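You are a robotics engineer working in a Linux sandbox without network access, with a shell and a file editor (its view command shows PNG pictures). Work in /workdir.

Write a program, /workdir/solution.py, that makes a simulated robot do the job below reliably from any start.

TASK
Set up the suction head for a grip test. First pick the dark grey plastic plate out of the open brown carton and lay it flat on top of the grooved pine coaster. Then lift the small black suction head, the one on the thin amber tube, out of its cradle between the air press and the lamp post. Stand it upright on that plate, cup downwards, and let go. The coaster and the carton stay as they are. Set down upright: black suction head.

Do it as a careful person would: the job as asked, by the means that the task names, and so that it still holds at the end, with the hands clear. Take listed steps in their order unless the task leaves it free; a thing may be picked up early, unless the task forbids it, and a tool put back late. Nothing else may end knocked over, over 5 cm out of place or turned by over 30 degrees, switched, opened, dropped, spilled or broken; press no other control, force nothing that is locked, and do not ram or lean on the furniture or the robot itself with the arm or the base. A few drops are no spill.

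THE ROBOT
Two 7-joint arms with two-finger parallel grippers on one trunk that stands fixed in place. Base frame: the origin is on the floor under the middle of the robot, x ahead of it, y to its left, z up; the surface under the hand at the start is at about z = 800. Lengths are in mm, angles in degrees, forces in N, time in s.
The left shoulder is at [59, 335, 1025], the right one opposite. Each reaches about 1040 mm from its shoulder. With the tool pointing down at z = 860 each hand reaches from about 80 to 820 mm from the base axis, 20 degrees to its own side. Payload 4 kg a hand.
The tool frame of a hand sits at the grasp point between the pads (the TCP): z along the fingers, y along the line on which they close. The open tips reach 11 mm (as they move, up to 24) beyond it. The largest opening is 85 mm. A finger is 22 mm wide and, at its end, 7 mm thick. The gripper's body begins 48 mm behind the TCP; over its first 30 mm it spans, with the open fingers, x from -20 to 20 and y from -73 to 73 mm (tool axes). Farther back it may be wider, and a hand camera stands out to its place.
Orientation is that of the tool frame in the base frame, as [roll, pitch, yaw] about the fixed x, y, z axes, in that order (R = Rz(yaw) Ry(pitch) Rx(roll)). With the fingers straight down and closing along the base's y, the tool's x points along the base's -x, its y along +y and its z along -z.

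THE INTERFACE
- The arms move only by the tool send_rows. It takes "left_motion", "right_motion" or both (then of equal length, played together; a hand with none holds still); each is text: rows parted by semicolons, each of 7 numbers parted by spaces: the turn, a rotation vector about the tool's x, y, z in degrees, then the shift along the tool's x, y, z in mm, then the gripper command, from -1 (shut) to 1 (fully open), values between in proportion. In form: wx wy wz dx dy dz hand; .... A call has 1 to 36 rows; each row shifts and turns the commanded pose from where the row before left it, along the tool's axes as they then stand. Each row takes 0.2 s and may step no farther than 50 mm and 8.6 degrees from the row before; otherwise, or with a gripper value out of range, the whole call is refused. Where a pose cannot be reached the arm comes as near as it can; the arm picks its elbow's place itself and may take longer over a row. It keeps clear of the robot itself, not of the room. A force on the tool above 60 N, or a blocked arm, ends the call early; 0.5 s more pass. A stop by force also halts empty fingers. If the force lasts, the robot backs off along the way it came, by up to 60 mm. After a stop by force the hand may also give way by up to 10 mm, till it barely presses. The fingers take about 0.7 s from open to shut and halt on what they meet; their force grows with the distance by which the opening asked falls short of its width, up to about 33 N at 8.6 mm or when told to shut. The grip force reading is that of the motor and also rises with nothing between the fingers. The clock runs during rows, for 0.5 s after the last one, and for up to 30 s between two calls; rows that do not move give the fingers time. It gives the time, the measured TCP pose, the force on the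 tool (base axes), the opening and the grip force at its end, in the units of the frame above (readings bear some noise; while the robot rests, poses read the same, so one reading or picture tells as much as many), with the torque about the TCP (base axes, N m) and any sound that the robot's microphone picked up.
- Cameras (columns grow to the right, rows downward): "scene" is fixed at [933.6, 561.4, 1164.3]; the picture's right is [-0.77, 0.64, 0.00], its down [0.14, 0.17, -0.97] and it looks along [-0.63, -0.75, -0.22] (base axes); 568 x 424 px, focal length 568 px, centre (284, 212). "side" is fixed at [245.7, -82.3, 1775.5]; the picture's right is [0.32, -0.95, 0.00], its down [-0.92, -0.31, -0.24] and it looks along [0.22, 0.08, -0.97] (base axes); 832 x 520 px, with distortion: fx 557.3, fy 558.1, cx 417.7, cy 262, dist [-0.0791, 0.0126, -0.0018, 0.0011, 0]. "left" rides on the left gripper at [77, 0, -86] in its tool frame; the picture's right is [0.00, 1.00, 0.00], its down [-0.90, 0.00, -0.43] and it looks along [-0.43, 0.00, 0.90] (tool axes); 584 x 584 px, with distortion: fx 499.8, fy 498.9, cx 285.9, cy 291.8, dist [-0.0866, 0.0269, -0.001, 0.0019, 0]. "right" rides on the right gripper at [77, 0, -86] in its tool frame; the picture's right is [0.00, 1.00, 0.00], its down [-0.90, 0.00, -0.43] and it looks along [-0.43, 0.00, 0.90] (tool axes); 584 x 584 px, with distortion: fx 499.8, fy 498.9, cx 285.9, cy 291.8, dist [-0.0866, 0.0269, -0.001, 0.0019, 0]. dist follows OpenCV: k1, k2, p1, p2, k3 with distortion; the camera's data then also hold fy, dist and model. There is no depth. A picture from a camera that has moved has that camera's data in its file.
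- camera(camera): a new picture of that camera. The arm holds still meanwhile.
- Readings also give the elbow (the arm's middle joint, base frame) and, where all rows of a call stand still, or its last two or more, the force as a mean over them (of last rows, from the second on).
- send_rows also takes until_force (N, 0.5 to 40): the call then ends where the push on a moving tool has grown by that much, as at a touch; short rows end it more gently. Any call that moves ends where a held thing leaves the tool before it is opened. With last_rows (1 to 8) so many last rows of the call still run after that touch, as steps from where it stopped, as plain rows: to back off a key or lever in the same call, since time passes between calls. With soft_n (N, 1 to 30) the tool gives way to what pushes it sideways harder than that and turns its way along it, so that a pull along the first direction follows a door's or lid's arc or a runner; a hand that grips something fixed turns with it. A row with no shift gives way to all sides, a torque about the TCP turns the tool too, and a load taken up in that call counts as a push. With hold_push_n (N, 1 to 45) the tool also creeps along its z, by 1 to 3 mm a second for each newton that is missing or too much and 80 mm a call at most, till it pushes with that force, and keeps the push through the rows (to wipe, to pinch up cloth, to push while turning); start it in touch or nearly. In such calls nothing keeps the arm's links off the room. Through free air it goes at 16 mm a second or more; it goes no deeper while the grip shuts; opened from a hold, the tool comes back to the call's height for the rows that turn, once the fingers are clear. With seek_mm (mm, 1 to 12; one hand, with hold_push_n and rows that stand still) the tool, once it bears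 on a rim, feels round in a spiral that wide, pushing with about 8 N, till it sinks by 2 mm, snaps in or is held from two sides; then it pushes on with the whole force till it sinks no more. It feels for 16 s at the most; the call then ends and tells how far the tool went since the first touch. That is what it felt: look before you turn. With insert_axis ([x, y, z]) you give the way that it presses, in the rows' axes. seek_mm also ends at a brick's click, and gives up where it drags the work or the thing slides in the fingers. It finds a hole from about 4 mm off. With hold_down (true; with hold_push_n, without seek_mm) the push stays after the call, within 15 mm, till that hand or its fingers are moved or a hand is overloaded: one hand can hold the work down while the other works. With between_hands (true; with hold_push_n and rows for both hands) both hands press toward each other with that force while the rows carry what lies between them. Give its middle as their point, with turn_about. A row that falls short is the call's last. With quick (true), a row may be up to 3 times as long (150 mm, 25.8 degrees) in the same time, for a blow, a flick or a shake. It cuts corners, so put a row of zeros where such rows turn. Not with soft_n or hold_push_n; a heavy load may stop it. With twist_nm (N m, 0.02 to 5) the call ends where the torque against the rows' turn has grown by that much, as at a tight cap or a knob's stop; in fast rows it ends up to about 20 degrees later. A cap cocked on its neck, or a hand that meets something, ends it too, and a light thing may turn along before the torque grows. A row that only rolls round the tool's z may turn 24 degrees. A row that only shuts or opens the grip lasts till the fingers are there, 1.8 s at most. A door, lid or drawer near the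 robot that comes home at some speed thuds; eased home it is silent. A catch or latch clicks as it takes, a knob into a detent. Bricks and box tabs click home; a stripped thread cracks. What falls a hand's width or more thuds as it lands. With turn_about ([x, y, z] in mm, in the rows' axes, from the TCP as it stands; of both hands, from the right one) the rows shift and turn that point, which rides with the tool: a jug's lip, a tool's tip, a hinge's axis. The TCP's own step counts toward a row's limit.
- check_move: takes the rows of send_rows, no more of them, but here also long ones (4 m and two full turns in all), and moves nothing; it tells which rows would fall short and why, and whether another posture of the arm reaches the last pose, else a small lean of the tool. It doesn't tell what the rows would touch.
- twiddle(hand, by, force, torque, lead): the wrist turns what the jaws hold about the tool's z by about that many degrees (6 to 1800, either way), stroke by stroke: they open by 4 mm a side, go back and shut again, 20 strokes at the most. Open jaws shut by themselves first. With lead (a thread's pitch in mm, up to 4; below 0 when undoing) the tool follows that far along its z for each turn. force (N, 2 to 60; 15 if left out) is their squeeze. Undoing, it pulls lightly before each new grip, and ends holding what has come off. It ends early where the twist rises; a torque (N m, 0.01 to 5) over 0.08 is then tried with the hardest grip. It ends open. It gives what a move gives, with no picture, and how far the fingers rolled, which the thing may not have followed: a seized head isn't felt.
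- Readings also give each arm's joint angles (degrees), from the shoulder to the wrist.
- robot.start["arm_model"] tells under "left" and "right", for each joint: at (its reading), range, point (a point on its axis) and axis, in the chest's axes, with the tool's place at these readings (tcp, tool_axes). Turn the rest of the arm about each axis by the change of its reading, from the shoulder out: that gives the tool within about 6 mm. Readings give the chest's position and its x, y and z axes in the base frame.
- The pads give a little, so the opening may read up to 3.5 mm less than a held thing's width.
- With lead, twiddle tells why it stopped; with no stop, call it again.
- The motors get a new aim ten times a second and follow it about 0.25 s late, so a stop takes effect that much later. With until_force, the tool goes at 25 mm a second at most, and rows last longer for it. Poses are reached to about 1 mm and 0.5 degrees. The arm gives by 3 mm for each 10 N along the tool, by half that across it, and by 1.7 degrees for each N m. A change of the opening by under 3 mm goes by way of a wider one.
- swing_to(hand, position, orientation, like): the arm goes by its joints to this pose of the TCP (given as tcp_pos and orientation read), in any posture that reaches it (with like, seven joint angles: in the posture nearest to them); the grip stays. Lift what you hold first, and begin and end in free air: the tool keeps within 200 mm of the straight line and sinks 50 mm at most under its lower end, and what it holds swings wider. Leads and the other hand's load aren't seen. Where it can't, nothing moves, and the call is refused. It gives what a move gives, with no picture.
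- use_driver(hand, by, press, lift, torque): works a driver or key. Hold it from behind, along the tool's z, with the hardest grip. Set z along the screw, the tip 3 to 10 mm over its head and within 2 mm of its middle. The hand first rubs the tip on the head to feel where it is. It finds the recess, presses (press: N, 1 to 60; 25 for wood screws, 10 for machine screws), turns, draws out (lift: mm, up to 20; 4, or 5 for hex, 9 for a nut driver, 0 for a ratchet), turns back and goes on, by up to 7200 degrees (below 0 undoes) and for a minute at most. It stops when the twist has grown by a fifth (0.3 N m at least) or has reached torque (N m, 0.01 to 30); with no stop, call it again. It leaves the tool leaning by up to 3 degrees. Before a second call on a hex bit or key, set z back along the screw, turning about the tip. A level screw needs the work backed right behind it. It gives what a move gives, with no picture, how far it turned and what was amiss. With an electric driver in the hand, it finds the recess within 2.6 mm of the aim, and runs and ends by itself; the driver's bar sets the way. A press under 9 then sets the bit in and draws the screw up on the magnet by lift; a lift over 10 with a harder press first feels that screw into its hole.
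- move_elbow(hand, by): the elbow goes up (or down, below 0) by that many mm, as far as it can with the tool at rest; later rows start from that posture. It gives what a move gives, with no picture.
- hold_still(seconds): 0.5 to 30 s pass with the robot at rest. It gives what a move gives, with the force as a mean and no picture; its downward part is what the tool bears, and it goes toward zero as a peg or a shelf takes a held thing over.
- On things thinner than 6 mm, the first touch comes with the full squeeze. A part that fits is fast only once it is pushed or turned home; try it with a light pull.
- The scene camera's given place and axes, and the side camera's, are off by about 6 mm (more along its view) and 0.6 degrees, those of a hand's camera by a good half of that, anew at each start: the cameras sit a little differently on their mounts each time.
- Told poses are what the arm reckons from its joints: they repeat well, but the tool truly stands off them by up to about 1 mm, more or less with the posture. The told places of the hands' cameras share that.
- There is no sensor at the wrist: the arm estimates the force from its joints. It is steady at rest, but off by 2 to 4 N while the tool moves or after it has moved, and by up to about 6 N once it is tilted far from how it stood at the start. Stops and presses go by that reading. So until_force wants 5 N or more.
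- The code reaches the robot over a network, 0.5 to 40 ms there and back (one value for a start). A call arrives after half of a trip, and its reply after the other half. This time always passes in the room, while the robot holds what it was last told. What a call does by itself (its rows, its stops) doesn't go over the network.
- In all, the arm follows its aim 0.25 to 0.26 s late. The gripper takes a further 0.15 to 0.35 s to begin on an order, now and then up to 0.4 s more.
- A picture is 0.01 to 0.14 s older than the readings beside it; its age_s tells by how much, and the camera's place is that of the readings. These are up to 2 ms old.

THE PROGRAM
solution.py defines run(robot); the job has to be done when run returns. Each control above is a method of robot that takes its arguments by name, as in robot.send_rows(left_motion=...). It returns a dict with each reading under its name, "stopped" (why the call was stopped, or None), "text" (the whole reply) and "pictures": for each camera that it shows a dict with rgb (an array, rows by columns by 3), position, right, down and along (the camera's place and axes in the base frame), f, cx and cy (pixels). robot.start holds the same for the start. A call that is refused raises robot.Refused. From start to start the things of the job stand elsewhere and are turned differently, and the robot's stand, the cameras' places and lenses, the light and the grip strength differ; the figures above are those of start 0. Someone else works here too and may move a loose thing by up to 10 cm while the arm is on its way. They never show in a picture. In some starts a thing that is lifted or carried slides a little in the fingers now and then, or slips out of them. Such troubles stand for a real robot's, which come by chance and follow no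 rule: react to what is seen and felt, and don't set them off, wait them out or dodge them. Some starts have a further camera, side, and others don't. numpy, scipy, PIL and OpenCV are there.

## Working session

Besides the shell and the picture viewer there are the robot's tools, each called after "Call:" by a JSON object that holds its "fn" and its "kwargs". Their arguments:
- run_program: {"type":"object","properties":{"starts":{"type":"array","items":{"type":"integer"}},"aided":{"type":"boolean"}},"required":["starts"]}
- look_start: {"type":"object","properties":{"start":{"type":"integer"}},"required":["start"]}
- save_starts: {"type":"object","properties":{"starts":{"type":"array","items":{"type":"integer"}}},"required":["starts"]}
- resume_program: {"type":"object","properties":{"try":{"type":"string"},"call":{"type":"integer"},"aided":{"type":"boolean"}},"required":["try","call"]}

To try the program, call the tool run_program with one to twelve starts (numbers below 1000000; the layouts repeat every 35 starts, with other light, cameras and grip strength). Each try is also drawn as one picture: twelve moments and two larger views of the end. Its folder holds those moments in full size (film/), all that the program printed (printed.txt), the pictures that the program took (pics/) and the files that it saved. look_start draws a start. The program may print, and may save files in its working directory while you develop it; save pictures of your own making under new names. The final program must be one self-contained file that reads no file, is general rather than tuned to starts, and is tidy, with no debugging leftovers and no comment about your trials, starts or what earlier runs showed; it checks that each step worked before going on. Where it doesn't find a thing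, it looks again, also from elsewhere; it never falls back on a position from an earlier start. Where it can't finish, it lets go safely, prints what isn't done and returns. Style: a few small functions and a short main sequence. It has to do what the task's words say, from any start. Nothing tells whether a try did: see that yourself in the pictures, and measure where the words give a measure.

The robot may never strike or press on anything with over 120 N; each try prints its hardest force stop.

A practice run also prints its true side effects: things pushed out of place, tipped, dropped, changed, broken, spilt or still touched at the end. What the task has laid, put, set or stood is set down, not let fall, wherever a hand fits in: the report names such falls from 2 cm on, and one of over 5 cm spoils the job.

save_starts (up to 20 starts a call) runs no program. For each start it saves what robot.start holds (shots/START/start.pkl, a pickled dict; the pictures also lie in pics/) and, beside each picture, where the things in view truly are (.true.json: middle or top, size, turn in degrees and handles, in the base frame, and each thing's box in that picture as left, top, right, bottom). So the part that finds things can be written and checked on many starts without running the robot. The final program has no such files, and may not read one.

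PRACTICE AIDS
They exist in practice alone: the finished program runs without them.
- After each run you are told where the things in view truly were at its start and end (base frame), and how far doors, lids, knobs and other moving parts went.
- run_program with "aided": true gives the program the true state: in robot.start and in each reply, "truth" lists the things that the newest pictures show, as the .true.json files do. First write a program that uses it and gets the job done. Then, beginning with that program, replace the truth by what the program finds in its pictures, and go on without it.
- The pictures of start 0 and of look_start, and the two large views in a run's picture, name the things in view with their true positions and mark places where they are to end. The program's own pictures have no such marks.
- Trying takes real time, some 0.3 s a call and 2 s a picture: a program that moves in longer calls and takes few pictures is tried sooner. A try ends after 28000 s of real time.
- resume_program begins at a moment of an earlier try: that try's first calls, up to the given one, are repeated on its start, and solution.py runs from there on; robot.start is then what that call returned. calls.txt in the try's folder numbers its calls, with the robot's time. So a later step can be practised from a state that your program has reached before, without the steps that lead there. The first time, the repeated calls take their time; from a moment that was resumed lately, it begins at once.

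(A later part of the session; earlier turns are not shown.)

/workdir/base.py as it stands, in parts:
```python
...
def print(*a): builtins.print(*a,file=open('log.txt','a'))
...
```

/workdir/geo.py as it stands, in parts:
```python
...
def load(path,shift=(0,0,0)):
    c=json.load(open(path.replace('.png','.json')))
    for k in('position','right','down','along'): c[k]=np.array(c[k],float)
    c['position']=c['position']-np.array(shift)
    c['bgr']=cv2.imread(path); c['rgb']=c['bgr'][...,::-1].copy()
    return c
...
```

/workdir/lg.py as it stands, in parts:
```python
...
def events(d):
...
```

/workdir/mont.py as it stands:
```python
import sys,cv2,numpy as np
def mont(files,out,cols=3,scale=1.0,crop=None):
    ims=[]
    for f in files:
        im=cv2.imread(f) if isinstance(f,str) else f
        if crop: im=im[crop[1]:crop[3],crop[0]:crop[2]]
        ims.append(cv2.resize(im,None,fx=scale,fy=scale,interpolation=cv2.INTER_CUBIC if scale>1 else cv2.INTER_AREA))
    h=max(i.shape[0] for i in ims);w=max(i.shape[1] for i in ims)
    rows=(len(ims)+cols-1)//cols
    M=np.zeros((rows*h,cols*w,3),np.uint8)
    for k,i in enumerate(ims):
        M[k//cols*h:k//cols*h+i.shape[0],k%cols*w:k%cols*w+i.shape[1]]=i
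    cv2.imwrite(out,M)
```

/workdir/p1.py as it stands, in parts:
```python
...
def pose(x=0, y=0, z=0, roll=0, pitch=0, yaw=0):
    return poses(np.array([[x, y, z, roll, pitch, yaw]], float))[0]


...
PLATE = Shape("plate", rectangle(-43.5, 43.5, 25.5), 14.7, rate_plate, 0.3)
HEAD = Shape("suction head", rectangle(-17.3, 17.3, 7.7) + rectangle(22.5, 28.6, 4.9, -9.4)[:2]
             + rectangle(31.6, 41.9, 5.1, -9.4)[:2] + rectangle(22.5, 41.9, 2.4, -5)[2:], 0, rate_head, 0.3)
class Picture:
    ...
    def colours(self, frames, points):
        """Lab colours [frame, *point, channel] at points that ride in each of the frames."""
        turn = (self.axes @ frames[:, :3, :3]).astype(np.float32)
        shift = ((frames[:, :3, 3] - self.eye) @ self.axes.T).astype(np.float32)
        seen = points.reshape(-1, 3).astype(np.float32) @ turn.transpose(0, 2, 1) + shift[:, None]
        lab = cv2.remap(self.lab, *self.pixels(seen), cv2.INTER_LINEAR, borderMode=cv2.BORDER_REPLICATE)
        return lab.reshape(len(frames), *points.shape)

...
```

Call:
{"fn": "run_program", "kwargs": {"starts": [102,103,104,105,106,107,108,109,110,111,112,113], "aided": true}}

```text
start 102: the program ran to its end; ended at 62 s after 43 calls; force stops 0; side effects: none; picture: runs/010_start102/film.png
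truly, at the start (base frame, mm): grey plastic plate middle [364.0, 45.0, 811.0], turned -90.0 degrees; grooved pine coaster middle [669.0, -165.0, 864.0], turned -90.0 degrees; black suction head middle [653.0, -295.0, 885.0], turned -90.0 degrees; coaster carton middle [364.0, 45.0, 822.0], turned -90.0 degrees; press platen middle [651.0, -43.0, 946.0], slid to -0.0 (shut 0.0, open 70.0); clamp pad middle [527.0, -134.0, 830.0], slid to -0.0 (shut 0.0, open 30.0); pine blank middle [572.0, 247.0, 834.0], turned -88.0 degrees; pine blank middle [571.0, 247.0, 822.0], turned -88.0 degrees; pine blank middle [572.0, 247.0, 810.0], turned -90.0 degrees; cork scrap middle [607.0, -388.0, 879.0], turned -90.0 degrees; blue parts box middle [570.0, 305.0, 822.0], turned -90.0 degrees; transfer pusher middle [681.0, -269.0, 873.0], slid to -0.0 (shut 0.0, open 122.0); cork scrap middle [627.0, -389.0, 879.0], turned -90.0 degrees; pine blank middle [569.0, 362.0, 834.0], turned -89.0 degrees; blue glue dauber middle [690.0, 245.0, 826.0], turned -80.0 degrees; pine blank middle [571.0, 364.0, 822.0], turned -91.0 degrees
truly, at the end (base frame, mm): grey plastic plate middle [670.0, -162.0, 877.0], turned 180.0 degrees; grooved pine coaster middle [669.0, -165.0, 864.0], turned -90.0 degrees; black suction head middle [679.0, -168.0, 908.0], turned -36.0 degrees; press platen middle [651.0, -43.0, 946.0], slid to -0.0 (shut 0.0, open 70.0); transfer pusher middle [681.0, -269.0, 873.0], slid to -0.0 (shut 0.0, open 122.0); clamp pad middle [527.0, -134.0, 830.0], slid to -0.0 (shut 0.0, open 30.0); cork scrap middle [607.0, -388.0, 879.0], turned -90.0 degrees; cork scrap middle [627.0, -389.0, 879.0], turned -90.0 degrees; amber vacuum tube middle [843.0, -266.0,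 828.0]; short grey plastic strip middle [544.0, -418.0, 808.0], turned -90.0 degrees; long grey plastic bar middle [544.0, -481.0, 809.0], turned -90.0 degrees; clear acrylic offcut middle [444.0, -404.0, 755.0], turned -108.0 degrees; pine blank middle [862.0, -415.0, 855.0], turned -90.0 degrees; coaster carton middle [364.0, 45.0, 822.0], turned -90.0 degrees; pine blank middle [569.0, 362.0, 834.0], turned -89.0 degrees; cork pad middle [565.0, 515.0, 811.0], turned -90.0 degrees
truly, parts that move: press platen slides from 0 (shut) to 70 (open) mm: -0 at the start, -0 to -0 on the way, -0 at the end; clamp pad slides from 0 (shut) to 30 (open) mm: -0 at the start, -0 to -0 on the way, -0 at the end; transfer pusher slides from 0 (shut) to 122 (open) mm: -0 at the start, -0 to -0 on the way, -0 at the end

start 103: the program ran to its end; ended at 62 s after 43 calls; force stops 0; side effects: none; picture: runs/010_start103/film.png
truly, at the start (base frame, mm): grey plastic plate middle [366.0, 95.0, 811.0], turned -90.0 degrees; grooved pine coaster middle [669.0, -115.0, 864.0], turned -90.0 degrees; black suction head middle [653.0, -245.0, 885.0], turned -90.0 degrees; clamp pad middle [527.0, -84.0, 830.0], slid to -0.0 (shut 0.0, open 30.0); coaster carton middle [366.0, 95.0, 822.0], turned -90.0 degrees; press platen middle [651.0, 7.0, 946.0], slid to -0.0 (shut 0.0, open 70.0); cork scrap middle [607.0, -338.0, 879.0], turned -90.0 degrees; transfer pusher middle [681.0, -219.0, 873.0], slid to -0.0 (shut 0.0, open 122.0); pine blank middle [572.0, 297.0, 834.0], turned -88.0 degrees; cork scrap middle [627.0, -339.0, 879.0], turned -90.0 degrees; pine blank middle [571.0, 297.0, 822.0], turned -88.0 degrees; pine blank middle [572.0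, 297.0, 810.0], turned -90.0 degrees; short grey plastic strip middle [546.0, -368.0, 808.0], turned -90.0 degrees; blue parts box middle [570.0, 355.0, 822.0], turned -90.0 degrees; clear acrylic offcut middle [444.0, -354.0, 755.0], turned -108.0 degrees; pine blank middle [569.0, 412.0, 834.0], turned -89.0 degrees
truly, at the end (base frame, mm): grey plastic plate middle [671.0, -115.0, 877.0], turned -180.0 degrees; grooved pine coaster middle [669.0, -115.0, 864.0], turned -90.0 degrees; black suction head middle [679.0, -122.0, 908.0], turned -35.0 degrees; press platen middle [651.0, 7.0, 946.0], slid to -0.0 (shut 0.0, open 70.0); transfer pusher middle [681.0, -219.0, 873.0], slid to -0.0 (shut 0.0, open 122.0); clamp pad middle [527.0, -84.0, 830.0], slid to -0.0 (shut 0.0, open 30.0); cork scrap middle [607.0, -338.0, 879.0], turned -90.0 degrees; cork scrap middle [627.0, -339.0, 879.0], turned -90.0 degrees; amber vacuum tube middle [842.0, -211.0, 828.0]; short grey plastic strip middle [546.0, -368.0, 808.0], turned -90.0 degrees; long grey plastic bar middle [544.0, -431.0, 809.0], turned -90.0 degrees; clear acrylic offcut middle [444.0, -354.0, 755.0], turned -108.0 degrees; pine blank middle [862.0, -365.0, 855.0], turned -90.0 degrees; coaster carton middle [366.0, 95.0, 822.0], turned -90.0 degrees; pine blank middle [569.0, 412.0, 834.0], turned -89.0 degrees; pine blank middle [571.0, 414.0, 822.0], turned -91.0 degrees
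truly, parts that move: clamp pad slides from 0 (shut) to 30 (open) mm: -0 at the start, -0 to -0 on the way, -0 at the end; press platen slides from 0 (shut) to 70 (open) mm: -0 at the start, -0 to -0 on the way, -0 at the end; transfer pusher slides from 0 (shut) to 122 (open) mm: -0 at the start, -0 to -0 on the way, -0 at the end

start 104: the program ran to its end; ended at 61 s after 43 calls; force stops 0; side effects: none; picture: runs/010_start104/film.png
truly, at the start (base frame, mm): grey plastic plate middle [366.0, 95.0, 811.0], turned -90.0 degrees; grooved pine coaster middle [669.0, -115.0, 864.0], turned -90.0 degrees; black suction head middle [653.0, -245.0, 885.0], turned -90.0 degrees; clamp pad middle [527.0, -84.0, 830.0], slid to -0.0 (shut 0.0, open 30.0); coaster carton middle [366.0, 95.0, 822.0], turned -90.0 degrees; press platen middle [651.0, 7.0, 946.0], slid to -0.0 (shut 0.0, open 70.0); cork scrap middle [607.0, -338.0, 879.0], turned -90.0 degrees; cork scrap middle [627.0, -339.0, 879.0], turned -90.0 degrees; transfer pusher middle [681.0, -219.0, 873.0], slid to -0.0 (shut 0.0, open 122.0); short grey plastic strip middle [546.0, -368.0, 808.0], turned -90.0 degrees; clear acrylic offcut middle [444.0, -354.0, 755.0], turned -108.0 degrees; work lamp button middle [454.0, -302.0, 1541.0], slid to -0.0 (shut 0.0, open 4.0); pine blank middle [572.0, 297.0, 834.0], turned -88.0 degrees; pine blank middle [571.0, 297.0, 822.0], turned -88.0 degrees; long grey plastic bar middle [544.0, -431.0, 809.0], turned -90.0 degrees; pine blank middle [572.0, 297.0, 810.0], turned -90.0 degrees
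truly, at the end (base frame, mm): grey plastic plate middle [672.0, -115.0, 877.0], turned -180.0 degrees; grooved pine coaster middle [669.0, -115.0, 864.0], turned -90.0 degrees; black suction head middle [683.0, -124.0, 908.0], turned -35.0 degrees; press platen middle [651.0, 7.0, 946.0], slid to -0.0 (shut 0.0, open 70.0); transfer pusher middle [681.0, -219.0, 873.0], slid to -0.0 (shut 0.0, open 122.0); clamp pad middle [527.0, -84.0, 830.0], slid to -0.0 (shut 0.0, open 30.0); cork scrap middle [607.0, -338.0, 879.0], turned -90.0 degrees; cork scrap middle [627.0, -339.0, 879.0], turned -90.0 degrees; amber vacuum tube middle [843.0, -214.0, 828.0]; short grey plastic strip middle [546.0, -368.0, 808.0], turned -90.0 degrees; long grey plastic bar middle [544.0, -431.0, 809.0], turned -90.0 degrees; clear acrylic offcut middle [444.0, -354.0, 755.0], turned -108.0 degrees; thin grey plastic shim middle [898.0, 75.0, 857.0], turned -90.0 degrees; coaster carton middle [366.0, 95.0, 822.0], turned -90.0 degrees; pine blank middle [569.0, 412.0, 834.0], turned -89.0 degrees; pine blank middle [571.0, 414.0, 822.0], turned -91.0 degrees
truly, parts that move: clamp pad slides from 0 (shut) to 30 (open) mm: -0 at the start, -0 to -0 on the way, -0 at the end; press platen slides from 0 (shut) to 70 (open) mm: -0 at the start, -0 to -0 on the way, -0 at the end; transfer pusher slides from 0 (shut) to 122 (open) mm: -0 at the start, -0 to -0 on the way, -0 at the end; work lamp button slides from 0 (shut) to 4 (open) mm: -0 at the start, -0 to -0 on the way, -0 at the end

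start 105: the program ran to its end; ended at 62 s after 43 calls; force stops 0; side effects: none; picture: runs/010_start105/film.png
truly, at the start (base frame, mm): grey plastic plate middle [354.0, 95.0, 811.0], turned -90.0 degrees; grooved pine coaster middle [669.0, -114.0, 864.0], turned -90.0 degrees; black suction head middle [653.0, -245.0, 885.0], turned -90.0 degrees; coaster carton middle [354.0, 95.0, 822.0], turned -90.0 degrees; pine blank middle [572.0, 297.0, 834.0], turned -88.0 degrees; clamp pad middle [527.0, -84.0, 830.0], slid to -0.0 (shut 0.0, open 30.0); cork scrap middle [607.0, -337.0, 879.0], turned -90.0 degrees; pine blank middle [571.0, 297.0, 822.0], turned -88.0 degrees; press platen middle [651.0, 7.0, 946.0], slid to -0.0 (shut 0.0, open 70.0); pine blank middle [572.0, 297.0, 810.0], turned -90.0 degrees; cork scrap middle [627.0, -339.0, 879.0], turned -90.0 degrees; transfer pusher middle [681.0, -219.0, 873.0], slid to -0.0 (shut 0.0, open 122.0); blue parts box middle [570.0, 355.0, 822.0], turned -90.0 degrees; short grey plastic strip middle [534.0, -368.0, 808.0], turned -90.0 degrees; pine blank middle [569.0, 412.0, 834.0], turned -89.0 degrees; pine blank middle [570.0, 414.0, 822.0], turned -90.0 degrees
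truly, at the end (base frame, mm): grey plastic plate middle [673.0, -114.0, 877.0], turned 180.0 degrees; grooved pine coaster middle [669.0, -114.0, 864.0], turned -90.0 degrees; black suction head middle [686.0, -121.0, 908.0], turned -36.0 degrees; press platen middle [651.0, 7.0, 946.0], slid to -0.0 (shut 0.0, open 70.0); transfer pusher middle [681.0, -219.0, 873.0], slid to -0.0 (shut 0.0, open 122.0); clamp pad middle [527.0, -84.0, 830.0], slid to -0.0 (shut 0.0, open 30.0); cork scrap middle [607.0, -337.0, 879.0], turned -90.0 degrees; cork scrap middle [627.0, -339.0, 879.0], turned -90.0 degrees; amber vacuum tube middle [846.0, -215.0, 828.0]; short grey plastic strip middle [534.0, -368.0, 808.0], turned -90.0 degrees; long grey plastic bar middle [534.0, -431.0, 809.0], turned -90.0 degrees; thin grey plastic shim middle [897.0, 75.0, 857.0], turned -90.0 degrees; coaster carton middle [354.0, 95.0, 822.0], turned -90.0 degrees; pine blank middle [569.0, 412.0, 834.0], turned -89.0 degrees; pine blank middle [570.0, 414.0, 822.0], turned -90.0 degrees; cork pad middle [565.0, 565.0, 811.0], turned -90.0 degrees
truly, parts that move: clamp pad slides from 0 (shut) to 30 (open) mm: -0 at the start, -0 to -0 on the way, -0 at the end; press platen slides from 0 (shut) to 70 (open) mm: -0 at the start, -0 to -0 on the way, -0 at the end; transfer pusher slides from 0 (shut) to 122 (open) mm: -0 at the start, -0 to -0 on the way, -0 at the end; red swing clamp lever turns from 0 (shut) to 85 (open) degrees: 85 at the start, 85 to 85 on the way, 85 at the end

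start 106: the program ran to its end; ended at 61 s after 43 calls; force stops 0; side effects: none; picture: runs/010_start106/film.png
truly, at the start (base frame, mm): grey plastic plate middle [411.0, 145.0, 811.0], turned -90.0 degrees; grooved pine coaster middle [719.0, -65.0, 864.0], turned -90.0 degrees; black suction head middle [703.0, -195.0, 885.0], turned -90.0 degrees; coaster carton middle [411.0, 145.0, 822.0], turned -90.0 degrees; clamp pad middle [577.0, -34.0, 830.0], slid to -0.0 (shut 0.0, open 30.0); press platen middle [701.0, 57.0, 946.0], slid to -0.0 (shut 0.0, open 70.0); cork scrap middle [657.0, -288.0, 879.0], turned -90.0 degrees; pine blank middle [622.0, 347.0, 834.0], turned -88.0 degrees; pine blank middle [621.0, 347.0, 822.0], turned -88.0 degrees; cork scrap middle [677.0, -289.0, 879.0], turned -90.0 degrees; transfer pusher middle [731.0, -169.0, 873.0], slid to -0.0 (shut 0.0, open 122.0); pine blank middle [622.0, 347.0, 810.0], turned -90.0 degrees; short grey plastic strip middle [591.0, -318.0, 808.0], turned -90.0 degrees; blue parts box middle [620.0, 405.0, 822.0], turned -90.0 degrees; clear acrylic offcut middle [494.0, -304.0, 755.0], turned -108.0 degrees; pine blank middle [619.0, 462.0, 834.0], turned -89.0 degrees
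truly, at the end (base frame, mm): grey plastic plate middle [722.0, -64.0, 877.0], turned 180.0 degrees; grooved pine coaster middle [719.0, -65.0, 864.0], turned -90.0 degrees; black suction head middle [732.0, -71.0, 908.0], turned -36.0 degrees; press platen middle [701.0, 57.0, 946.0], slid to -0.0 (shut 0.0, open 70.0); transfer pusher middle [731.0, -169.0, 873.0], slid to -0.0 (shut 0.0, open 122.0); clamp pad middle [577.0, -34.0, 830.0], slid to -0.0 (shut 0.0, open 30.0); cork scrap middle [657.0, -288.0, 879.0], turned -90.0 degrees; cork scrap middle [677.0, -289.0, 879.0], turned -90.0 degrees; amber vacuum tube middle [893.0, -163.0, 828.0]; short grey plastic strip middle [591.0, -318.0, 808.0], turned -90.0 degrees; long grey plastic bar middle [591.0, -381.0, 809.0], turned -90.0 degrees; clear acrylic offcut middle [494.0, -304.0, 755.0], turned -108.0 degrees; pine blank middle [912.0, -315.0, 855.0], turned -90.0 degrees; thin grey plastic shim middle [948.0, 125.0, 857.0], turned -90.0 degrees; coaster carton middle [411.0, 145.0, 822.0], turned -90.0 degrees; pine blank middle [619.0, 462.0, 834.0], turned -89.0 degrees
truly, parts that move: clamp pad slides from 0 (shut) to 30 (open) mm: -0 at the start, -0 to -0 on the way, -0 at the end; press platen slides from 0 (shut) to 70 (open) mm: -0 at the start, -0 to -0 on the way, -0 at the end; transfer pusher slides from 0 (shut) to 122 (open) mm: -0 at the start, -0 to -0 on the way, -0 at the end; red swing clamp lever turns from 0 (shut) to 85 (open) degrees: 85 at the start, 85 to 85 on the way, 85 at the end

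start 107: the program ran to its end; ended at 63 s after 43 calls; force stops 0; side effects: none; picture: runs/010_start107/film.png
truly, at the start (base frame, mm): grey plastic plate middle [357.0, 95.0, 811.0], turned -90.0 degrees; grooved pine coaster middle [669.0, -114.0, 864.0], turned -90.0 degrees; black suction head middle [653.0, -245.0, 885.0], turned -90.0 degrees; clamp pad middle [527.0, -84.0, 830.0], slid to -0.0 (shut 0.0, open 30.0); press platen middle [651.0, 7.0, 946.0], slid to -0.0 (shut 0.0, open 70.0); cork scrap middle [607.0, -337.0, 879.0], turned -90.0 degrees; transfer pusher middle [681.0, -219.0, 873.0], slid to -0.0 (shut 0.0, open 122.0); coaster carton middle [357.0, 95.0, 822.0], turned -90.0 degrees; cork scrap middle [627.0, -339.0, 879.0], turned -90.0 degrees; pine blank middle [572.0, 297.0, 834.0], turned -88.0 degrees; short grey plastic strip middle [537.0, -368.0, 808.0], turned -90.0 degrees; pine blank middle [571.0, 297.0, 822.0], turned -88.0 degrees; pine blank middle [572.0, 297.0, 810.0], turned -90.0 degrees; clear acrylic offcut middle [444.0, -354.0, 755.0], turned -108.0 degrees; long grey plastic bar middle [537.0, -431.0, 809.0], turned -90.0 degrees; blue parts box middle [570.0, 355.0, 822.0], turned -90.0 degrees
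truly, at the end (base frame, mm): grey plastic plate middle [669.0, -116.0, 877.0], turned 180.0 degrees; grooved pine coaster middle [669.0, -114.0, 864.0], turned -90.0 degrees; black suction head middle [677.0, -123.0, 908.0], turned -36.0 degrees; press platen middle [651.0, 7.0, 946.0], slid to -0.0 (shut 0.0, open 70.0); transfer pusher middle [681.0, -219.0, 873.0], slid to -0.0 (shut 0.0, open 122.0); clamp pad middle [527.0, -84.0, 830.0], slid to -0.0 (shut 0.0, open 30.0); cork scrap middle [607.0, -337.0, 879.0], turned -90.0 degrees; cork scrap middle [627.0, -339.0, 879.0], turned -90.0 degrees; amber vacuum tube middle [841.0, -214.0, 828.0]; short grey plastic strip middle [537.0, -368.0, 808.0], turned -90.0 degrees; long grey plastic bar middle [537.0, -431.0, 809.0], turned -90.0 degrees; clear acrylic offcut middle [444.0, -354.0, 755.0], turned -108.0 degrees; pine blank middle [862.0, -364.0, 855.0], turned -90.0 degrees; thin grey plastic shim middle [897.0, 75.0, 857.0], turned -90.0 degrees; coaster carton middle [357.0, 95.0, 822.0], turned -90.0 degrees; pine blank middle [569.0, 412.0, 834.0], turned -89.0 degrees
truly, parts that move: clamp pad slides from 0 (shut) to 30 (open) mm: -0 at the start, -0 to -0 on the way, -0 at the end; press platen slides from 0 (shut) to 70 (open) mm: -0 at the start, -0 to -0 on the way, -0 at the end; transfer pusher slides from 0 (shut) to 122 (open) mm: -0 at the start, -0 to -0 on the way, -0 at the end; fittings drawer slides from 0 (shut) to 340 (open) mm: 0 at the start, 0 to 0 on the way, 0 at the end

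start 108: the program ran to its end; ended at 62 s after 43 calls; force stops 0; side effects: none; picture: runs/010_start108/film.png
truly, at the start (base frame, mm): grey plastic plate middle [356.0, 145.0, 811.0], turned -90.0 degrees; grooved pine coaster middle [669.0, -65.0, 864.0], turned -90.0 degrees; black suction head middle [653.0, -195.0, 885.0], turned -90.0 degrees; pine blank middle [572.0, 347.0, 834.0], turned -88.0 degrees; press platen middle [651.0, 57.0, 946.0], slid to -0.0 (shut 0.0, open 70.0); pine blank middle [571.0, 347.0, 822.0], turned -88.0 degrees; pine blank middle [572.0, 347.0, 810.0], turned -90.0 degrees; coaster carton middle [356.0, 145.0, 822.0], turned -90.0 degrees; clamp pad middle [527.0, -34.0, 830.0], slid to -0.0 (shut 0.0, open 30.0); blue parts box middle [570.0, 405.0, 822.0], turned -90.0 degrees; pine blank middle [569.0, 462.0, 834.0], turned -89.0 degrees; blue glue dauber middle [690.0, 345.0, 826.0], turned -80.0 degrees; pine blank middle [571.0, 464.0, 822.0], turned -91.0 degrees; cork scrap middle [607.0, -288.0, 879.0], turned -90.0 degrees; pine blank middle [570.0, 462.0, 810.0], turned -88.0 degrees; clear acrylic offcut middle [444.0, -304.0, 755.0], turned -108.0 degrees
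truly, at the end (base frame, mm): grey plastic plate middle [672.0, -65.0, 877.0], turned 180.0 degrees; grooved pine coaster middle [669.0, -65.0, 864.0], turned -90.0 degrees; black suction head middle [683.0, -71.0, 908.0], turned -35.0 degrees; press platen middle [651.0, 57.0, 946.0], slid to -0.0 (shut 0.0, open 70.0); transfer pusher middle [681.0, -169.0, 873.0], slid to -0.0 (shut 0.0, open 122.0); clamp pad middle [527.0, -34.0, 830.0], slid to -0.0 (shut 0.0, open 30.0); cork scrap middle [607.0, -288.0, 879.0], turned -90.0 degrees; cork scrap middle [627.0, -289.0, 879.0], turned -90.0 degrees; amber vacuum tube middle [843.0, -163.0, 828.0]; short grey plastic strip middle [536.0, -318.0, 808.0], turned -90.0 degrees; pine blank middle [862.0, -315.0, 855.0], turned -90.0 degrees; clear acrylic offcut middle [444.0, -304.0, 755.0], turned -108.0 degrees; thin grey plastic shim middle [898.0, 125.0, 857.0], turned -90.0 degrees; coaster carton middle [356.0, 145.0, 822.0], turned -90.0 degrees; pine blank middle [569.0, 462.0, 834.0], turned -89.0 degrees; pine blank middle [571.0, 464.0, 822.0], turned -91.0 degrees
truly, parts that move: press platen slides from 0 (shut) to 70 (open) mm: -0 at the start, -0 to -0 on the way, -0 at the end; clamp pad slides from 0 (shut) to 30 (open) mm: -0 at the start, -0 to -0 on the way, -0 at the end; transfer pusher slides from 0 (shut) to 122 (open) mm: -0 at the start, -0 to -0 on the way, -0 at the end; fittings drawer slides from 0 (shut) to 340 (open) mm: 0 at the start, 0 to 0 on the way, 0 at the end; feeder pusher slides from 0 (shut) to 106 (open) mm: -0 at the start, -0 to -0 on the way, -0 at the end

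start 109: the program ran to its end; ended at 63 s after 43 calls; force stops 0; side effects: none; picture: runs/010_start109/film.png
truly, at the start (base frame, mm): grey plastic plate middle [361.0, 45.0, 811.0], turned -90.0 degrees; grooved pine coaster middle [669.0, -165.0, 864.0], turned -90.0 degrees; black suction head middle [653.0, -295.0, 885.0], turned -90.0 degrees; press platen middle [651.0, -43.0, 946.0], slid to -0.0 (shut 0.0, open 70.0); coaster carton middle [361.0, 45.0, 822.0], turned -90.0 degrees; pine blank middle [572.0, 247.0, 834.0], turned -88.0 degrees; pine blank middle [571.0, 247.0, 822.0], turned -88.0 degrees; pine blank middle [572.0, 247.0, 810.0], turned -90.0 degrees; clamp pad middle [527.0, -134.0, 830.0], slid to -0.0 (shut 0.0, open 30.0); cork scrap middle [607.0, -388.0, 879.0], turned -90.0 degrees; blue parts box middle [570.0, 305.0, 822.0], turned -90.0 degrees; cork scrap middle [627.0, -389.0, 879.0], turned -90.0 degrees; pine blank middle [569.0, 362.0, 834.0], turned -89.0 degrees; transfer pusher middle [681.0, -269.0, 873.0], slid to -0.0 (shut 0.0, open 122.0); blue glue dauber middle [690.0, 245.0, 826.0], turned -80.0 degrees; short grey plastic strip middle [541.0, -418.0, 808.0], turned -90.0 degrees
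truly, at the end (base frame, mm): grey plastic plate middle [670.0, -166.0, 877.0], turned -180.0 degrees; grooved pine coaster middle [669.0, -165.0, 864.0], turned -90.0 degrees; black suction head middle [678.0, -175.0, 908.0], turned -35.0 degrees; press platen middle [651.0, -43.0, 946.0], slid to -0.0 (shut 0.0, open 70.0); transfer pusher middle [681.0, -269.0, 873.0], slid to -0.0 (shut 0.0, open 122.0); clamp pad middle [527.0, -134.0, 830.0], slid to -0.0 (shut 0.0, open 30.0); cork scrap middle [607.0, -388.0, 879.0], turned -90.0 degrees; cork scrap middle [627.0, -389.0, 879.0], turned -90.0 degrees; amber vacuum tube middle [841.0, -265.0, 828.0]; short grey plastic strip middle [541.0, -418.0, 808.0], turned -90.0 degrees; long grey plastic bar middle [541.0, -481.0, 809.0], turned -90.0 degrees; pine blank middle [862.0, -415.0, 855.0], turned -90.0 degrees; thin grey plastic shim middle [898.0, 25.0, 857.0], turned -90.0 degrees; coaster carton middle [361.0, 45.0, 822.0], turned -90.0 degrees; pine blank middle [569.0, 362.0, 834.0], turned -89.0 degrees; pine blank middle [571.0, 364.0, 822.0], turned -91.0 degrees
truly, parts that move: press platen slides from 0 (shut) to 70 (open) mm: -0 at the start, -0 to -0 on the way, -0 at the end; clamp pad slides from 0 (shut) to 30 (open) mm: -0 at the start, -0 to -0 on the way, -0 at the end; transfer pusher slides from 0 (shut) to 122 (open) mm: -0 at the start, -0 to -0 on the way, -0 at the end; fittings drawer slides from 0 (shut) to 340 (open) mm: 0 at the start, 0 to 0 on the way, 0 at the end; feeder pusher slides from 0 (shut) to 106 (open) mm: -0 at the start, -0 to -0 on the way, -0 at the end

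start 110: the program ran to its end; ended at 60 s after 43 calls; force stops 0; side effects: none; picture: runs/010_start110/film.png
truly, at the start (base frame, mm): grey plastic plate middle [357.0, 145.0, 811.0], turned -90.0 degrees; grooved pine coaster middle [669.0, -65.0, 864.0], turned -90.0 degrees; black suction head middle [653.0, -195.0, 885.0], turned -90.0 degrees; pine blank middle [572.0, 347.0, 834.0], turned -88.0 degrees; pine blank middle [571.0, 347.0, 822.0], turned -88.0 degrees; pine blank middle [572.0, 347.0, 810.0], turned -90.0 degrees; press platen middle [651.0, 57.0, 946.0], slid to -0.0 (shut 0.0, open 70.0); coaster carton middle [357.0, 145.0, 822.0], turned -90.0 degrees; blue parts box middle [570.0, 405.0, 822.0], turned -90.0 degrees; pine blank middle [569.0, 462.0, 834.0], turned -89.0 degrees; pine blank middle [571.0, 464.0, 822.0], turned -91.0 degrees; pine blank middle [570.0, 462.0, 810.0], turned -88.0 degrees; blue glue dauber middle [690.0, 345.0, 826.0], turned -80.0 degrees; clamp pad middle [527.0, -34.0, 830.0], slid to -0.0 (shut 0.0, open 30.0); cork glue pot middle [693.0, 440.0, 815.0], turned -90.0 degrees; cork scrap middle [607.0, -288.0, 879.0], turned -90.0 degrees
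truly, at the end (base frame, mm): grey plastic plate middle [670.0, -66.0, 877.0], turned 180.0 degrees; grooved pine coaster middle [669.0, -65.0, 864.0], turned -90.0 degrees; black suction head middle [680.0, -75.0, 908.0], turned -35.0 degrees; press platen middle [651.0, 57.0, 946.0], slid to -0.0 (shut 0.0, open 70.0); transfer pusher middle [681.0, -169.0, 873.0], slid to -0.0 (shut 0.0, open 122.0); clamp pad middle [527.0, -34.0, 830.0], slid to -0.0 (shut 0.0, open 30.0); cork scrap middle [607.0, -288.0, 879.0], turned -90.0 degrees; cork scrap middle [627.0, -289.0, 879.0], turned -90.0 degrees; amber vacuum tube middle [841.0, -165.0, 828.0]; short grey plastic strip middle [537.0, -318.0, 808.0], turned -90.0 degrees; long grey plastic bar middle [537.0, -381.0, 809.0], turned -90.0 degrees; clear acrylic offcut middle [444.0, -304.0, 755.0], turned -108.0 degrees; pine blank middle [862.0, -315.0, 855.0], turned -90.0 degrees; thin grey plastic shim middle [898.0, 125.0, 857.0], turned -90.0 degrees; coaster carton middle [357.0, 145.0, 822.0], turned -90.0 degrees; pine blank middle [569.0, 462.0, 834.0], turned -89.0 degrees
truly, parts that move: press platen slides from 0 (shut) to 70 (open) mm: -0 at the start, -0 to -0 on the way, -0 at the end; clamp pad slides from 0 (shut) to 30 (open) mm: -0 at the start, -0 to -0 on the way, -0 at the end; transfer pusher slides from 0 (shut) to 122 (open) mm: -0 at the start, -0 to -0 on the way, -0 at the end; feeder pusher slides from 0 (shut) to 106 (open) mm: -0 at the start, -0 to -0 on the way, -0 at the end

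start 111: the program ran to its end; ended at 63 s after 43 calls; force stops 0; side effects: none; picture: runs/010_start111/film.png
truly, at the start (base frame, mm): grey plastic plate middle [360.0, 45.0, 811.0], turned -90.0 degrees; grooved pine coaster middle [669.0, -164.0, 864.0], turned -90.0 degrees; black suction head middle [653.0, -295.0, 885.0], turned -90.0 degrees; coaster carton middle [360.0, 45.0, 822.0], turned -90.0 degrees; pine blank middle [572.0, 247.0, 834.0], turned -88.0 degrees; pine blank middle [571.0, 247.0, 822.0], turned -88.0 degrees; press platen middle [651.0, -43.0, 946.0], slid to -0.0 (shut 0.0, open 70.0); pine blank middle [572.0, 247.0, 810.0], turned -90.0 degrees; blue parts box middle [570.0, 305.0, 822.0], turned -90.0 degrees; pine blank middle [569.0, 362.0, 834.0], turned -89.0 degrees; pine blank middle [570.0, 364.0, 822.0], turned -90.0 degrees; clamp pad middle [527.0, -134.0, 830.0], slid to -0.0 (shut 0.0, open 30.0); pine blank middle [570.0, 362.0, 810.0], turned -88.0 degrees; blue glue dauber middle [690.0, 245.0, 826.0], turned -80.0 degrees; cork scrap middle [607.0, -387.0, 879.0], turned -90.0 degrees; cork scrap middle [627.0, -389.0, 879.0], turned -90.0 degrees
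truly, at the end (base frame, mm): grey plastic plate middle [670.0, -166.0, 877.0], turned 180.0 degrees; grooved pine coaster middle [669.0, -165.0, 864.0], turned -90.0 degrees; black suction head middle [678.0, -173.0, 908.0], turned -35.0 degrees; press platen middle [651.0, -43.0, 946.0], slid to -0.0 (shut 0.0, open 70.0); transfer pusher middle [681.0, -269.0, 873.0], slid to -0.0 (shut 0.0, open 122.0); clamp pad middle [527.0, -134.0, 830.0], slid to -0.0 (shut 0.0, open 30.0); cork scrap middle [607.0, -387.0, 879.0], turned -90.0 degrees; cork scrap middle [627.0, -389.0, 879.0], turned -90.0 degrees; amber vacuum tube middle [841.0, -264.0, 828.0]; short grey plastic strip middle [540.0, -418.0, 808.0], turned -90.0 degrees; long grey plastic bar middle [540.0, -481.0, 809.0], turned -90.0 degrees; clear acrylic offcut middle [444.0, -404.0, 755.0], turned -108.0 degrees; pine blank middle [862.0, -414.0, 855.0], turned -90.0 degrees; thin grey plastic shim middle [897.0, 25.0, 857.0], turned -90.0 degrees; coaster carton middle [360.0, 45.0, 822.0], turned -90.0 degrees; pine blank middle [569.0, 362.0, 834.0], turned -89.0 degrees
truly, parts that move: press platen slides from 0 (shut) to 70 (open) mm: -0 at the start, -0 to -0 on the way, -0 at the end; clamp pad slides from 0 (shut) to 30 (open) mm: -0 at the start, -0 to -0 on the way, -0 at the end; transfer pusher slides from 0 (shut) to 122 (open) mm: -0 at the start, -0 to -0 on the way, -0 at the end; work lamp button slides from 0 (shut) to 4 (open) mm: -0 at the start, -0 to -0 on the way, -0 at the end; fittings drawer slides from 0 (shut) to 340 (open) mm: 0 at the start, 0 to 0 on the way, 0 at the end; packing drawer slides from 0 (shut) to 340 (open) mm: 0 at the start, 0 to 0 on the way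, 0 at the end; feeder pusher slides from 0 (shut) to 106 (open) mm: -0 at the start, -0 to -0 on the way, -0 at the end

start 112: the program ran to its end; ended at 19 s after 11 calls; force stops 0; side effects: none; picture: runs/010_start112/film.png
truly, at the start (base frame, mm): grey plastic plate middle [363.0, 95.0, 811.0], turned -90.0 degrees; grooved pine coaster middle [669.0, -115.0, 864.0], turned -90.0 degrees; black suction head middle [653.0, -245.0, 885.0], turned -90.0 degrees; coaster carton middle [363.0, 95.0, 822.0], turned -90.0 degrees; press platen middle [651.0, 7.0, 946.0], slid to -0.0 (shut 0.0, open 70.0); clamp pad middle [527.0, -84.0, 830.0], slid to -0.0 (shut 0.0, open 30.0); pine blank middle [572.0, 297.0, 834.0], turned -88.0 degrees; pine blank middle [571.0, 297.0, 822.0], turned -88.0 degrees; cork scrap middle [607.0, -338.0, 879.0], turned -90.0 degrees; pine blank middle [572.0, 297.0, 810.0], turned -90.0 degrees; cork scrap middle [627.0, -339.0, 879.0], turned -90.0 degrees; transfer pusher middle [681.0, -219.0, 873.0], slid to -0.0 (shut 0.0, open 122.0); blue parts box middle [570.0, 355.0, 822.0], turned -90.0 degrees; short grey plastic strip middle [543.0, -368.0, 808.0], turned -90.0 degrees; pine blank middle [569.0, 412.0, 834.0], turned -89.0 degrees; blue glue dauber middle [690.0, 295.0, 826.0], turned -80.0 degrees
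truly, at the end (base frame, mm): grey plastic plate middle [363.0, 95.0, 811.0], turned -90.0 degrees; grooved pine coaster middle [669.0, -115.0, 864.0], turned -90.0 degrees; black suction head middle [653.0, -245.0, 885.0], turned -90.0 degrees; coaster carton middle [363.0, 95.0, 822.0], turned -90.0 degrees; press platen middle [651.0, 7.0, 946.0], slid to -0.0 (shut 0.0, open 70.0); clamp pad middle [527.0, -84.0, 830.0], slid to -0.0 (shut 0.0, open 30.0); pine blank middle [572.0, 297.0, 834.0], turned -88.0 degrees; pine blank middle [571.0, 297.0, 822.0], turned -88.0 degrees; pine blank middle [572.0, 297.0, 810.0], turned -90.0 degrees; pine blank middle [569.0, 412.0, 834.0], turned -89.0 degrees; blue parts box middle [570.0, 355.0, 822.0], turned -90.0 degrees; pine blank middle [571.0, 414.0, 822.0], turned -91.0 degrees; cork pad middle [565.0, 565.0, 811.0], turned -90.0 degrees; pine blank middle [570.0, 412.0, 810.0], turned -88.0 degrees; cork pad middle [566.0, 563.0, 808.0], turned -93.0 degrees; cork pad middle [566.0, 566.0, 805.0], turned -88.0 degrees
truly, parts that move: press platen slides from 0 (shut) to 70 (open) mm: -0 at the start, -0 to -0 on the way, -0 at the end; clamp pad slides from 0 (shut) to 30 (open) mm: -0 at the start, -0 to -0 on the way, -0 at the end; transfer pusher slides from 0 (shut) to 122 (open) mm: -0 at the start, -0 to -0 on the way, -0 at the end; fittings drawer slides from 0 (shut) to 340 (open) mm: 0 at the start, 0 to 0 on the way, 0 at the end
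Not done: plate

start 113: the program ran to its end; ended at 62 s after 43 calls; force stops 0; side effects: none; picture: runs/010_start113/film.png
truly, at the start (base frame, mm): grey plastic plate middle [355.0, 95.0, 811.0], turned -90.0 degrees; grooved pine coaster middle [669.0, -115.0, 864.0], turned -90.0 degrees; black suction head middle [653.0, -245.0, 885.0], turned -90.0 degrees; clamp pad middle [527.0, -84.0, 830.0], slid to -0.0 (shut 0.0, open 30.0); press platen middle [651.0, 7.0, 946.0], slid to -0.0 (shut 0.0, open 70.0); cork scrap middle [607.0, -338.0, 879.0], turned -90.0 degrees; transfer pusher middle [681.0, -219.0, 873.0], slid to -0.0 (shut 0.0, open 122.0); coaster carton middle [355.0, 95.0, 822.0], turned -90.0 degrees; cork scrap middle [627.0, -339.0, 879.0], turned -90.0 degrees; short grey plastic strip middle [535.0, -368.0, 808.0], turned -90.0 degrees; pine blank middle [572.0, 297.0, 834.0], turned -88.0 degrees; pine blank middle [571.0, 297.0, 822.0], turned -88.0 degrees; clear acrylic offcut middle [444.0, -354.0, 755.0], turned -108.0 degrees; pine blank middle [572.0, 297.0, 810.0], turned -90.0 degrees; long grey plastic bar middle [535.0, -431.0, 809.0], turned -90.0 degrees; blue parts box middle [570.0, 355.0, 822.0], turned -90.0 degrees
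truly, at the end (base frame, mm): grey plastic plate middle [674.0, -115.0, 877.0], turned 180.0 degrees; grooved pine coaster middle [669.0, -115.0, 864.0], turned -90.0 degrees; black suction head middle [683.0, -123.0, 908.0], turned -35.0 degrees; press platen middle [651.0, 7.0, 946.0], slid to -0.0 (shut 0.0, open 70.0); transfer pusher middle [681.0, -219.0, 873.0], slid to -0.0 (shut 0.0, open 122.0); clamp pad middle [527.0, -84.0, 830.0], slid to -0.0 (shut 0.0, open 30.0); cork scrap middle [607.0, -338.0, 879.0], turned -90.0 degrees; cork scrap middle [627.0, -339.0, 879.0], turned -90.0 degrees; amber vacuum tube middle [843.0, -214.0, 828.0]; short grey plastic strip middle [535.0, -368.0, 808.0], turned -90.0 degrees; long grey plastic bar middle [535.0, -431.0, 809.0], turned -90.0 degrees; pine blank middle [862.0, -365.0, 855.0], turned -90.0 degrees; clear acrylic offcut middle [444.0, -354.0, 755.0], turned -108.0 degrees; thin grey plastic shim middle [898.0, 75.0, 857.0], turned -90.0 degrees; coaster carton middle [355.0, 95.0, 822.0], turned -90.0 degrees; pine blank middle [569.0, 412.0, 834.0], turned -89.0 degrees
truly, parts that move: clamp pad slides from 0 (shut) to 30 (open) mm: -0 at the start, -0 to -0 on the way, -0 at the end; press platen slides from 0 (shut) to 70 (open) mm: -0 at the start, -0 to -0 on the way, -0 at the end; transfer pusher slides from 0 (shut) to 122 (open) mm: -0 at the start, -0 to -0 on the way, -0 at the end
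```

```bash
cd /workdir
python lg.py runs/010_start112; cat > st.py <<'E'
import sys
from lg import *
R={}
for d in sys.argv[1:]:
    seq=[];sl=[]
    for k,v in events(d):
        if k=='FIT':
            key=(len(seq),v['name']); seq.append(1); R.setdefault(key,[]).append([*(v['err'] if v['err'] is not None else [0]*4),v['r']])
            if v['call']['gf']>10: sl.append(round(v['at'][2]-v['around'][2]-4,1))
        if k=='CALL' and v['o'] and v['gf']>10: sl.append(('T' if v['stop'] else 'none',round(v['p'][2],1)))
    print(d[5:],sl)
for k,v in R.items():
    v=np.array(v); print(k,len(v),v[:,:4].mean(0),v[:,:4].std(0),abs(v[:,:4]).max(0),v[:,4].min(),v[:,4].max())
E
python st.py runs/010_*
python -c "
from mont import *
import glob
mont(sorted(glob.glob(f'runs/010_start112/pics/*_right.png'))[1:5],'v/a.png',4,0.7)"
```

```text
== runs/010_start112
    fit 1 fingers [ 372.9   62.8 1051.9  180.    -9.9   90.3] 0.55 err None tilt None
    fit 2 coaster [ 676.1 -113.9  870.     0.     0.    -0.4] 0.57 err [ 7.1  1.1  0.  -0.4] tilt 0
    fit 3 plate [362.8  96.3 818.7   0.    0.   89.8] 0.19 err [-0.2  1.3  0.2 -0.2] tilt 0
010_start102 [0.3, -4.0, -10.1, ('T', 905.0), -3.8, -3.4, ('T', 945.4)]
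010_start103 [0.8, -4.0, 0.6, ('T', 892.8), -3.9, -0.7, ('T', 936.9)]
010_start104 [0.6, -4.0, -2.2, ('T', 895.2), -0.2, -0.3, ('T', 937.4)]
010_start105 [0.7, -4.0, -6.3, ('T', 901.3), 2.9, -10.2, ('T', 940.7)]
010_start106 [1.3, -4.0, 0.6, ('T', 892.8), -6.5, -7.7, ('T', 938.3)]
010_start107 [0.5, -4.0, 0.4, ('T', 893.4), -5.1, 1.6, ('T', 937.9)]
010_start108 [-0.4, -4.0, -6.6, ('T', 899.0), -1.0, -2.8, ('T', 940.6)]
010_start109 [0.3, -4.0, -11.2, ('T', 903.5), -2.6, -2.7, ('T', 938.6)]
010_start110 [-0.4, -4.0, -0.1, ('T', 893.2), -5.4, 1.1, ('T', 937.5)]
010_start111 [1.8, -4.0, 1.2, ('T', 892.9), -3.0, 0.3, ('T', 937.3)]
010_start112 []
010_start113 [1.4, -4.0, -2.0, ('T', 895.8), -1.4, 1.2, ('T', 937.1)]
(0, 'fingers') 12 [0. 0. 0. 0.] [0. 0. 0. 0.] [0. 0. 0. 0.] 0.55 0.71
(1, 'coaster') 12 [ 1.8  0.   0.  -0.2] [2.4 1.4 0.  0.2] [7.1 3.7 0.  0.5] 0.55 0.59
(2, 'plate') 12 [-0.2 -0.1  0.2 -0.2] [0.6 1.1 0.  0.2] [1.4 1.8 0.2 0.4] 0.19 0.6
(3, 'plate') 11 [ 0.1 -0.9  0.2 -0.1] [0.4 0.4 0.  0.2] [0.9 1.6 0.2 0.4] 0.6 0.69
(4, 'plate') 11 [-0.1 -0.1  0.5 -0.1] [0.5 0.5 0.5 0.2] [0.8 0.9 1.2 0.5] 0.55 0.64
(5, 'coaster') 11 [ 1.  -0.1  0.  -0.2] [1.3 1.3 0.  0.3] [3.3 3.  0.  0.7] 0.5 0.59
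(6, 'plate') 11 [-0.7 -0.5  0.1 -0.1] [1.2 1.  0.4 0.3] [2.1 1.8 0.8 0.6] 0.66 0.74
(7, 'plate') 11 [-0.9  0.   0.2 -0.2] [1.5 1.2 0.  0.4] [3.5 2.5 0.2 0.9] 0.51 0.67
(8, 'suction head') 11 [-0.5 -0.6  0.   0.3] [1.2 1.2 0.  0.3] [2.4 2.1 0.  0.8] 0.59 0.68
(9, 'suction head') 11 [-0.5  0.   0.   0.3] [1.6 1.2 0.  0.3] [2.9 2.4 0.  0.8] 0.49 0.54
(10, 'suction head') 11 [-0.4  0.5 -1.7  0.1] [1.9 1.3 3.  0.3] [3.2 2.2 5.6 0.6] 0.41 0.48
(11, 'suction head') 11 [-0.7 -0.2 -0.5  0.2] [1.4 1.4 3.4 0.2] [3.5 2.3 7.  0.6] 0.38 0.48
(12, 'suction head') 11 [-0.2 -0.4 -0.3  0.1] [1.3 1.  0.  0.3] [3.  1.8 0.3 1. ] 0.32 0.46
```

View /workdir/v/a.png

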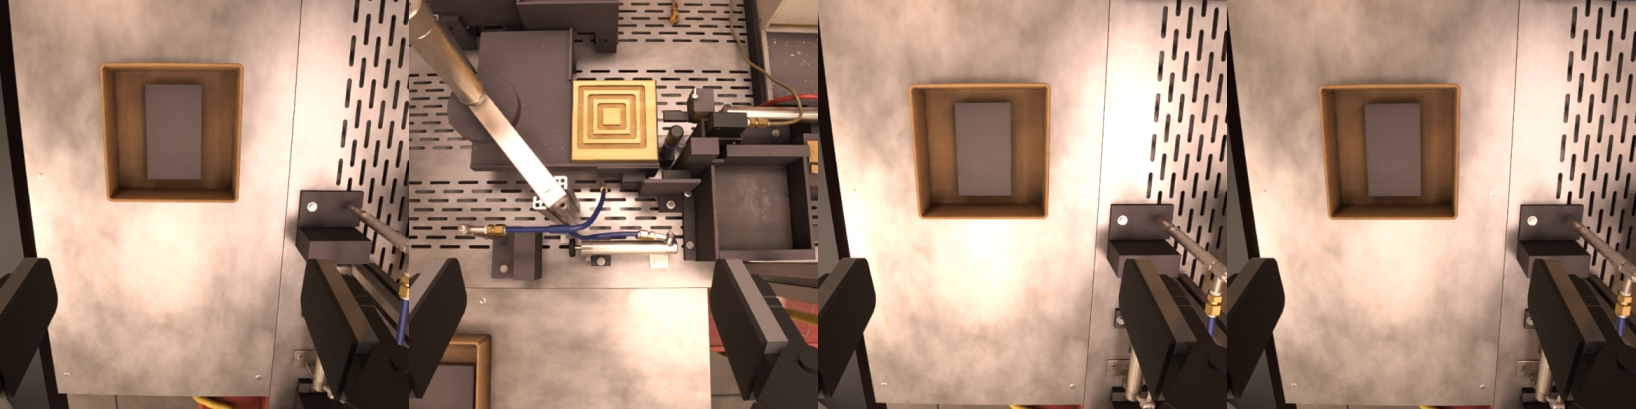

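```bash
cd /workdir && cat > wb.py <<'E'
from lg import *
from geo import load
import pickle
for d in sorted(glob.glob('runs/009_*')+glob.glob('runs/010_*')):
    F=sorted(glob.glob(d+'/pics/*_right.png')); c=load(F[1]); rgb=c['rgb'].reshape(-1,3).astype(float)
    ok=(rgb.max(1)<245)&(rgb.min(1)>70); m=np.median(rgb[ok],0); g=m.mean()/m; out=f'{d[9:]} {m} {np.median(rgb):.0f}'
    n=0
    for k,v in events(d):
        if k=='FIT':
            n+=1
            if n in(3,4,7,8,9,13):
                c=load(F[v['n']]); c['rgb']=np.minimum(c['rgb']*g,255); P=Picture(c,0); P.eye=np.array(v['eye'])
                sh=PLATE if v['name']=='plate' else HEAD; pts=np.array([np.linspace(e[0],e[1],12)*.85 for e in sh.edges[:4]])
                C=P.colours(pose(*v['at'])[None],pts)[0].reshape(-1,3); out+=f' | {C[:,0].min():.0f}..{C[:,0].max():.0f} {C[:,1].mean():.0f} {C[:,2].mean():.0f}'
                if n==3: C=P.colours(pose(*v['at'])[None],pts*1.5)[0].reshape(-1,3); out+=f' ({C[:,0].mean():.0f} {C[:,2].mean():.0f})'
    print(out)
E
python wb.py
```

```text
start100 [172. 171. 170.] 143 | 35..40 2 -2 (27 13) | 26..37 2 -2 | 19..37 2 -2 | 26..37 2 -2 | 20..35 -1 1 | 24..35 -1 -0
start101 [141. 140. 139.] 117 | 26..30 2 -1 (21 11) | 20..28 2 -1 | 19..33 2 -1 | 22..32 2 -1 | 12..22 -1 1 | 21..31 -1 -0
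start102 [171. 166. 160.] 153 | 31..36 2 -1 (25 12) | 25..35 2 -1 | 19..37 2 -2 | 29..39 2 -2 | 18..33 -1 1 | 26..37 -1 -1
start103 [171. 163. 157.] 150 | 33..39 2 -1 (27 13) | 26..36 2 -1 | 21..36 2 -1 | 26..37 2 -2 | 16..28 -1 1 | 23..33 -1 -0
start104 [169. 162. 156.] 143 | 33..39 2 -1 (27 13) | 24..34 2 -1 | 23..40 2 -1 | 29..41 2 -1 | 18..31 -1 1 | 24..34 -1 -0
start105 [175. 173. 170.] 157 | 31..35 2 -1 (25 12) | 24..36 2 -1 | 23..41 2 -2 | 29..38 2 -2 | 18..34 -1 1 | 24..34 -1 -0
start106 [171. 164. 158.] 122 | 38..43 2 -2 (30 14) | 29..40 2 -2 | 26..43 2 -2 | 27..39 2 -2 | 19..35 -1 1 | 29..42 -1 -0
start107 [174. 169. 170.] 160 | 39..44 2 -2 (31 14) | 31..43 2 -2 | 25..42 2 -2 | 35..47 2 -2 | 22..36 -1 1 | 27..37 -1 -0
start108 [180. 165. 160.] 139 | 31..36 2 -1 (25 13) | 26..37 2 -1 | 21..38 2 -1 | 26..37 2 -1 | 17..32 -1 2 | 24..35 -1 0
start109 [170. 159. 151.] 147 | 32..36 2 -2 (25 12) | 23..32 2 -1 | 20..37 2 -2 | 24..33 2 -2 | 13..23 -1 1 | 22..32 -1 -0
start110 [181. 173. 175.] 158 | 41..47 2 -2 (33 15) | 30..40 2 -2 | 27..45 2 -2 | 28..40 2 -2 | 18..31 -1 1 | 27..39 -1 -0
start111 [158. 155. 149.] 139 | 31..37 2 -2 (25 12) | 23..32 2 -2 | 20..36 2 -2 | 23..33 2 -2 | 14..25 -1 1 | 21..32 -1 -1
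start112 [187. 154. 134.] 150 | 40..46 2 -2 (33 15)
start113 [150. 141. 134.] 118 | 32..39 2 -1 (27 13) | 24..34 2 -1 | 19..34 2 -1 | 24..36 2 -1 | 16..28 -1 1 | 21..32 -1 0
```

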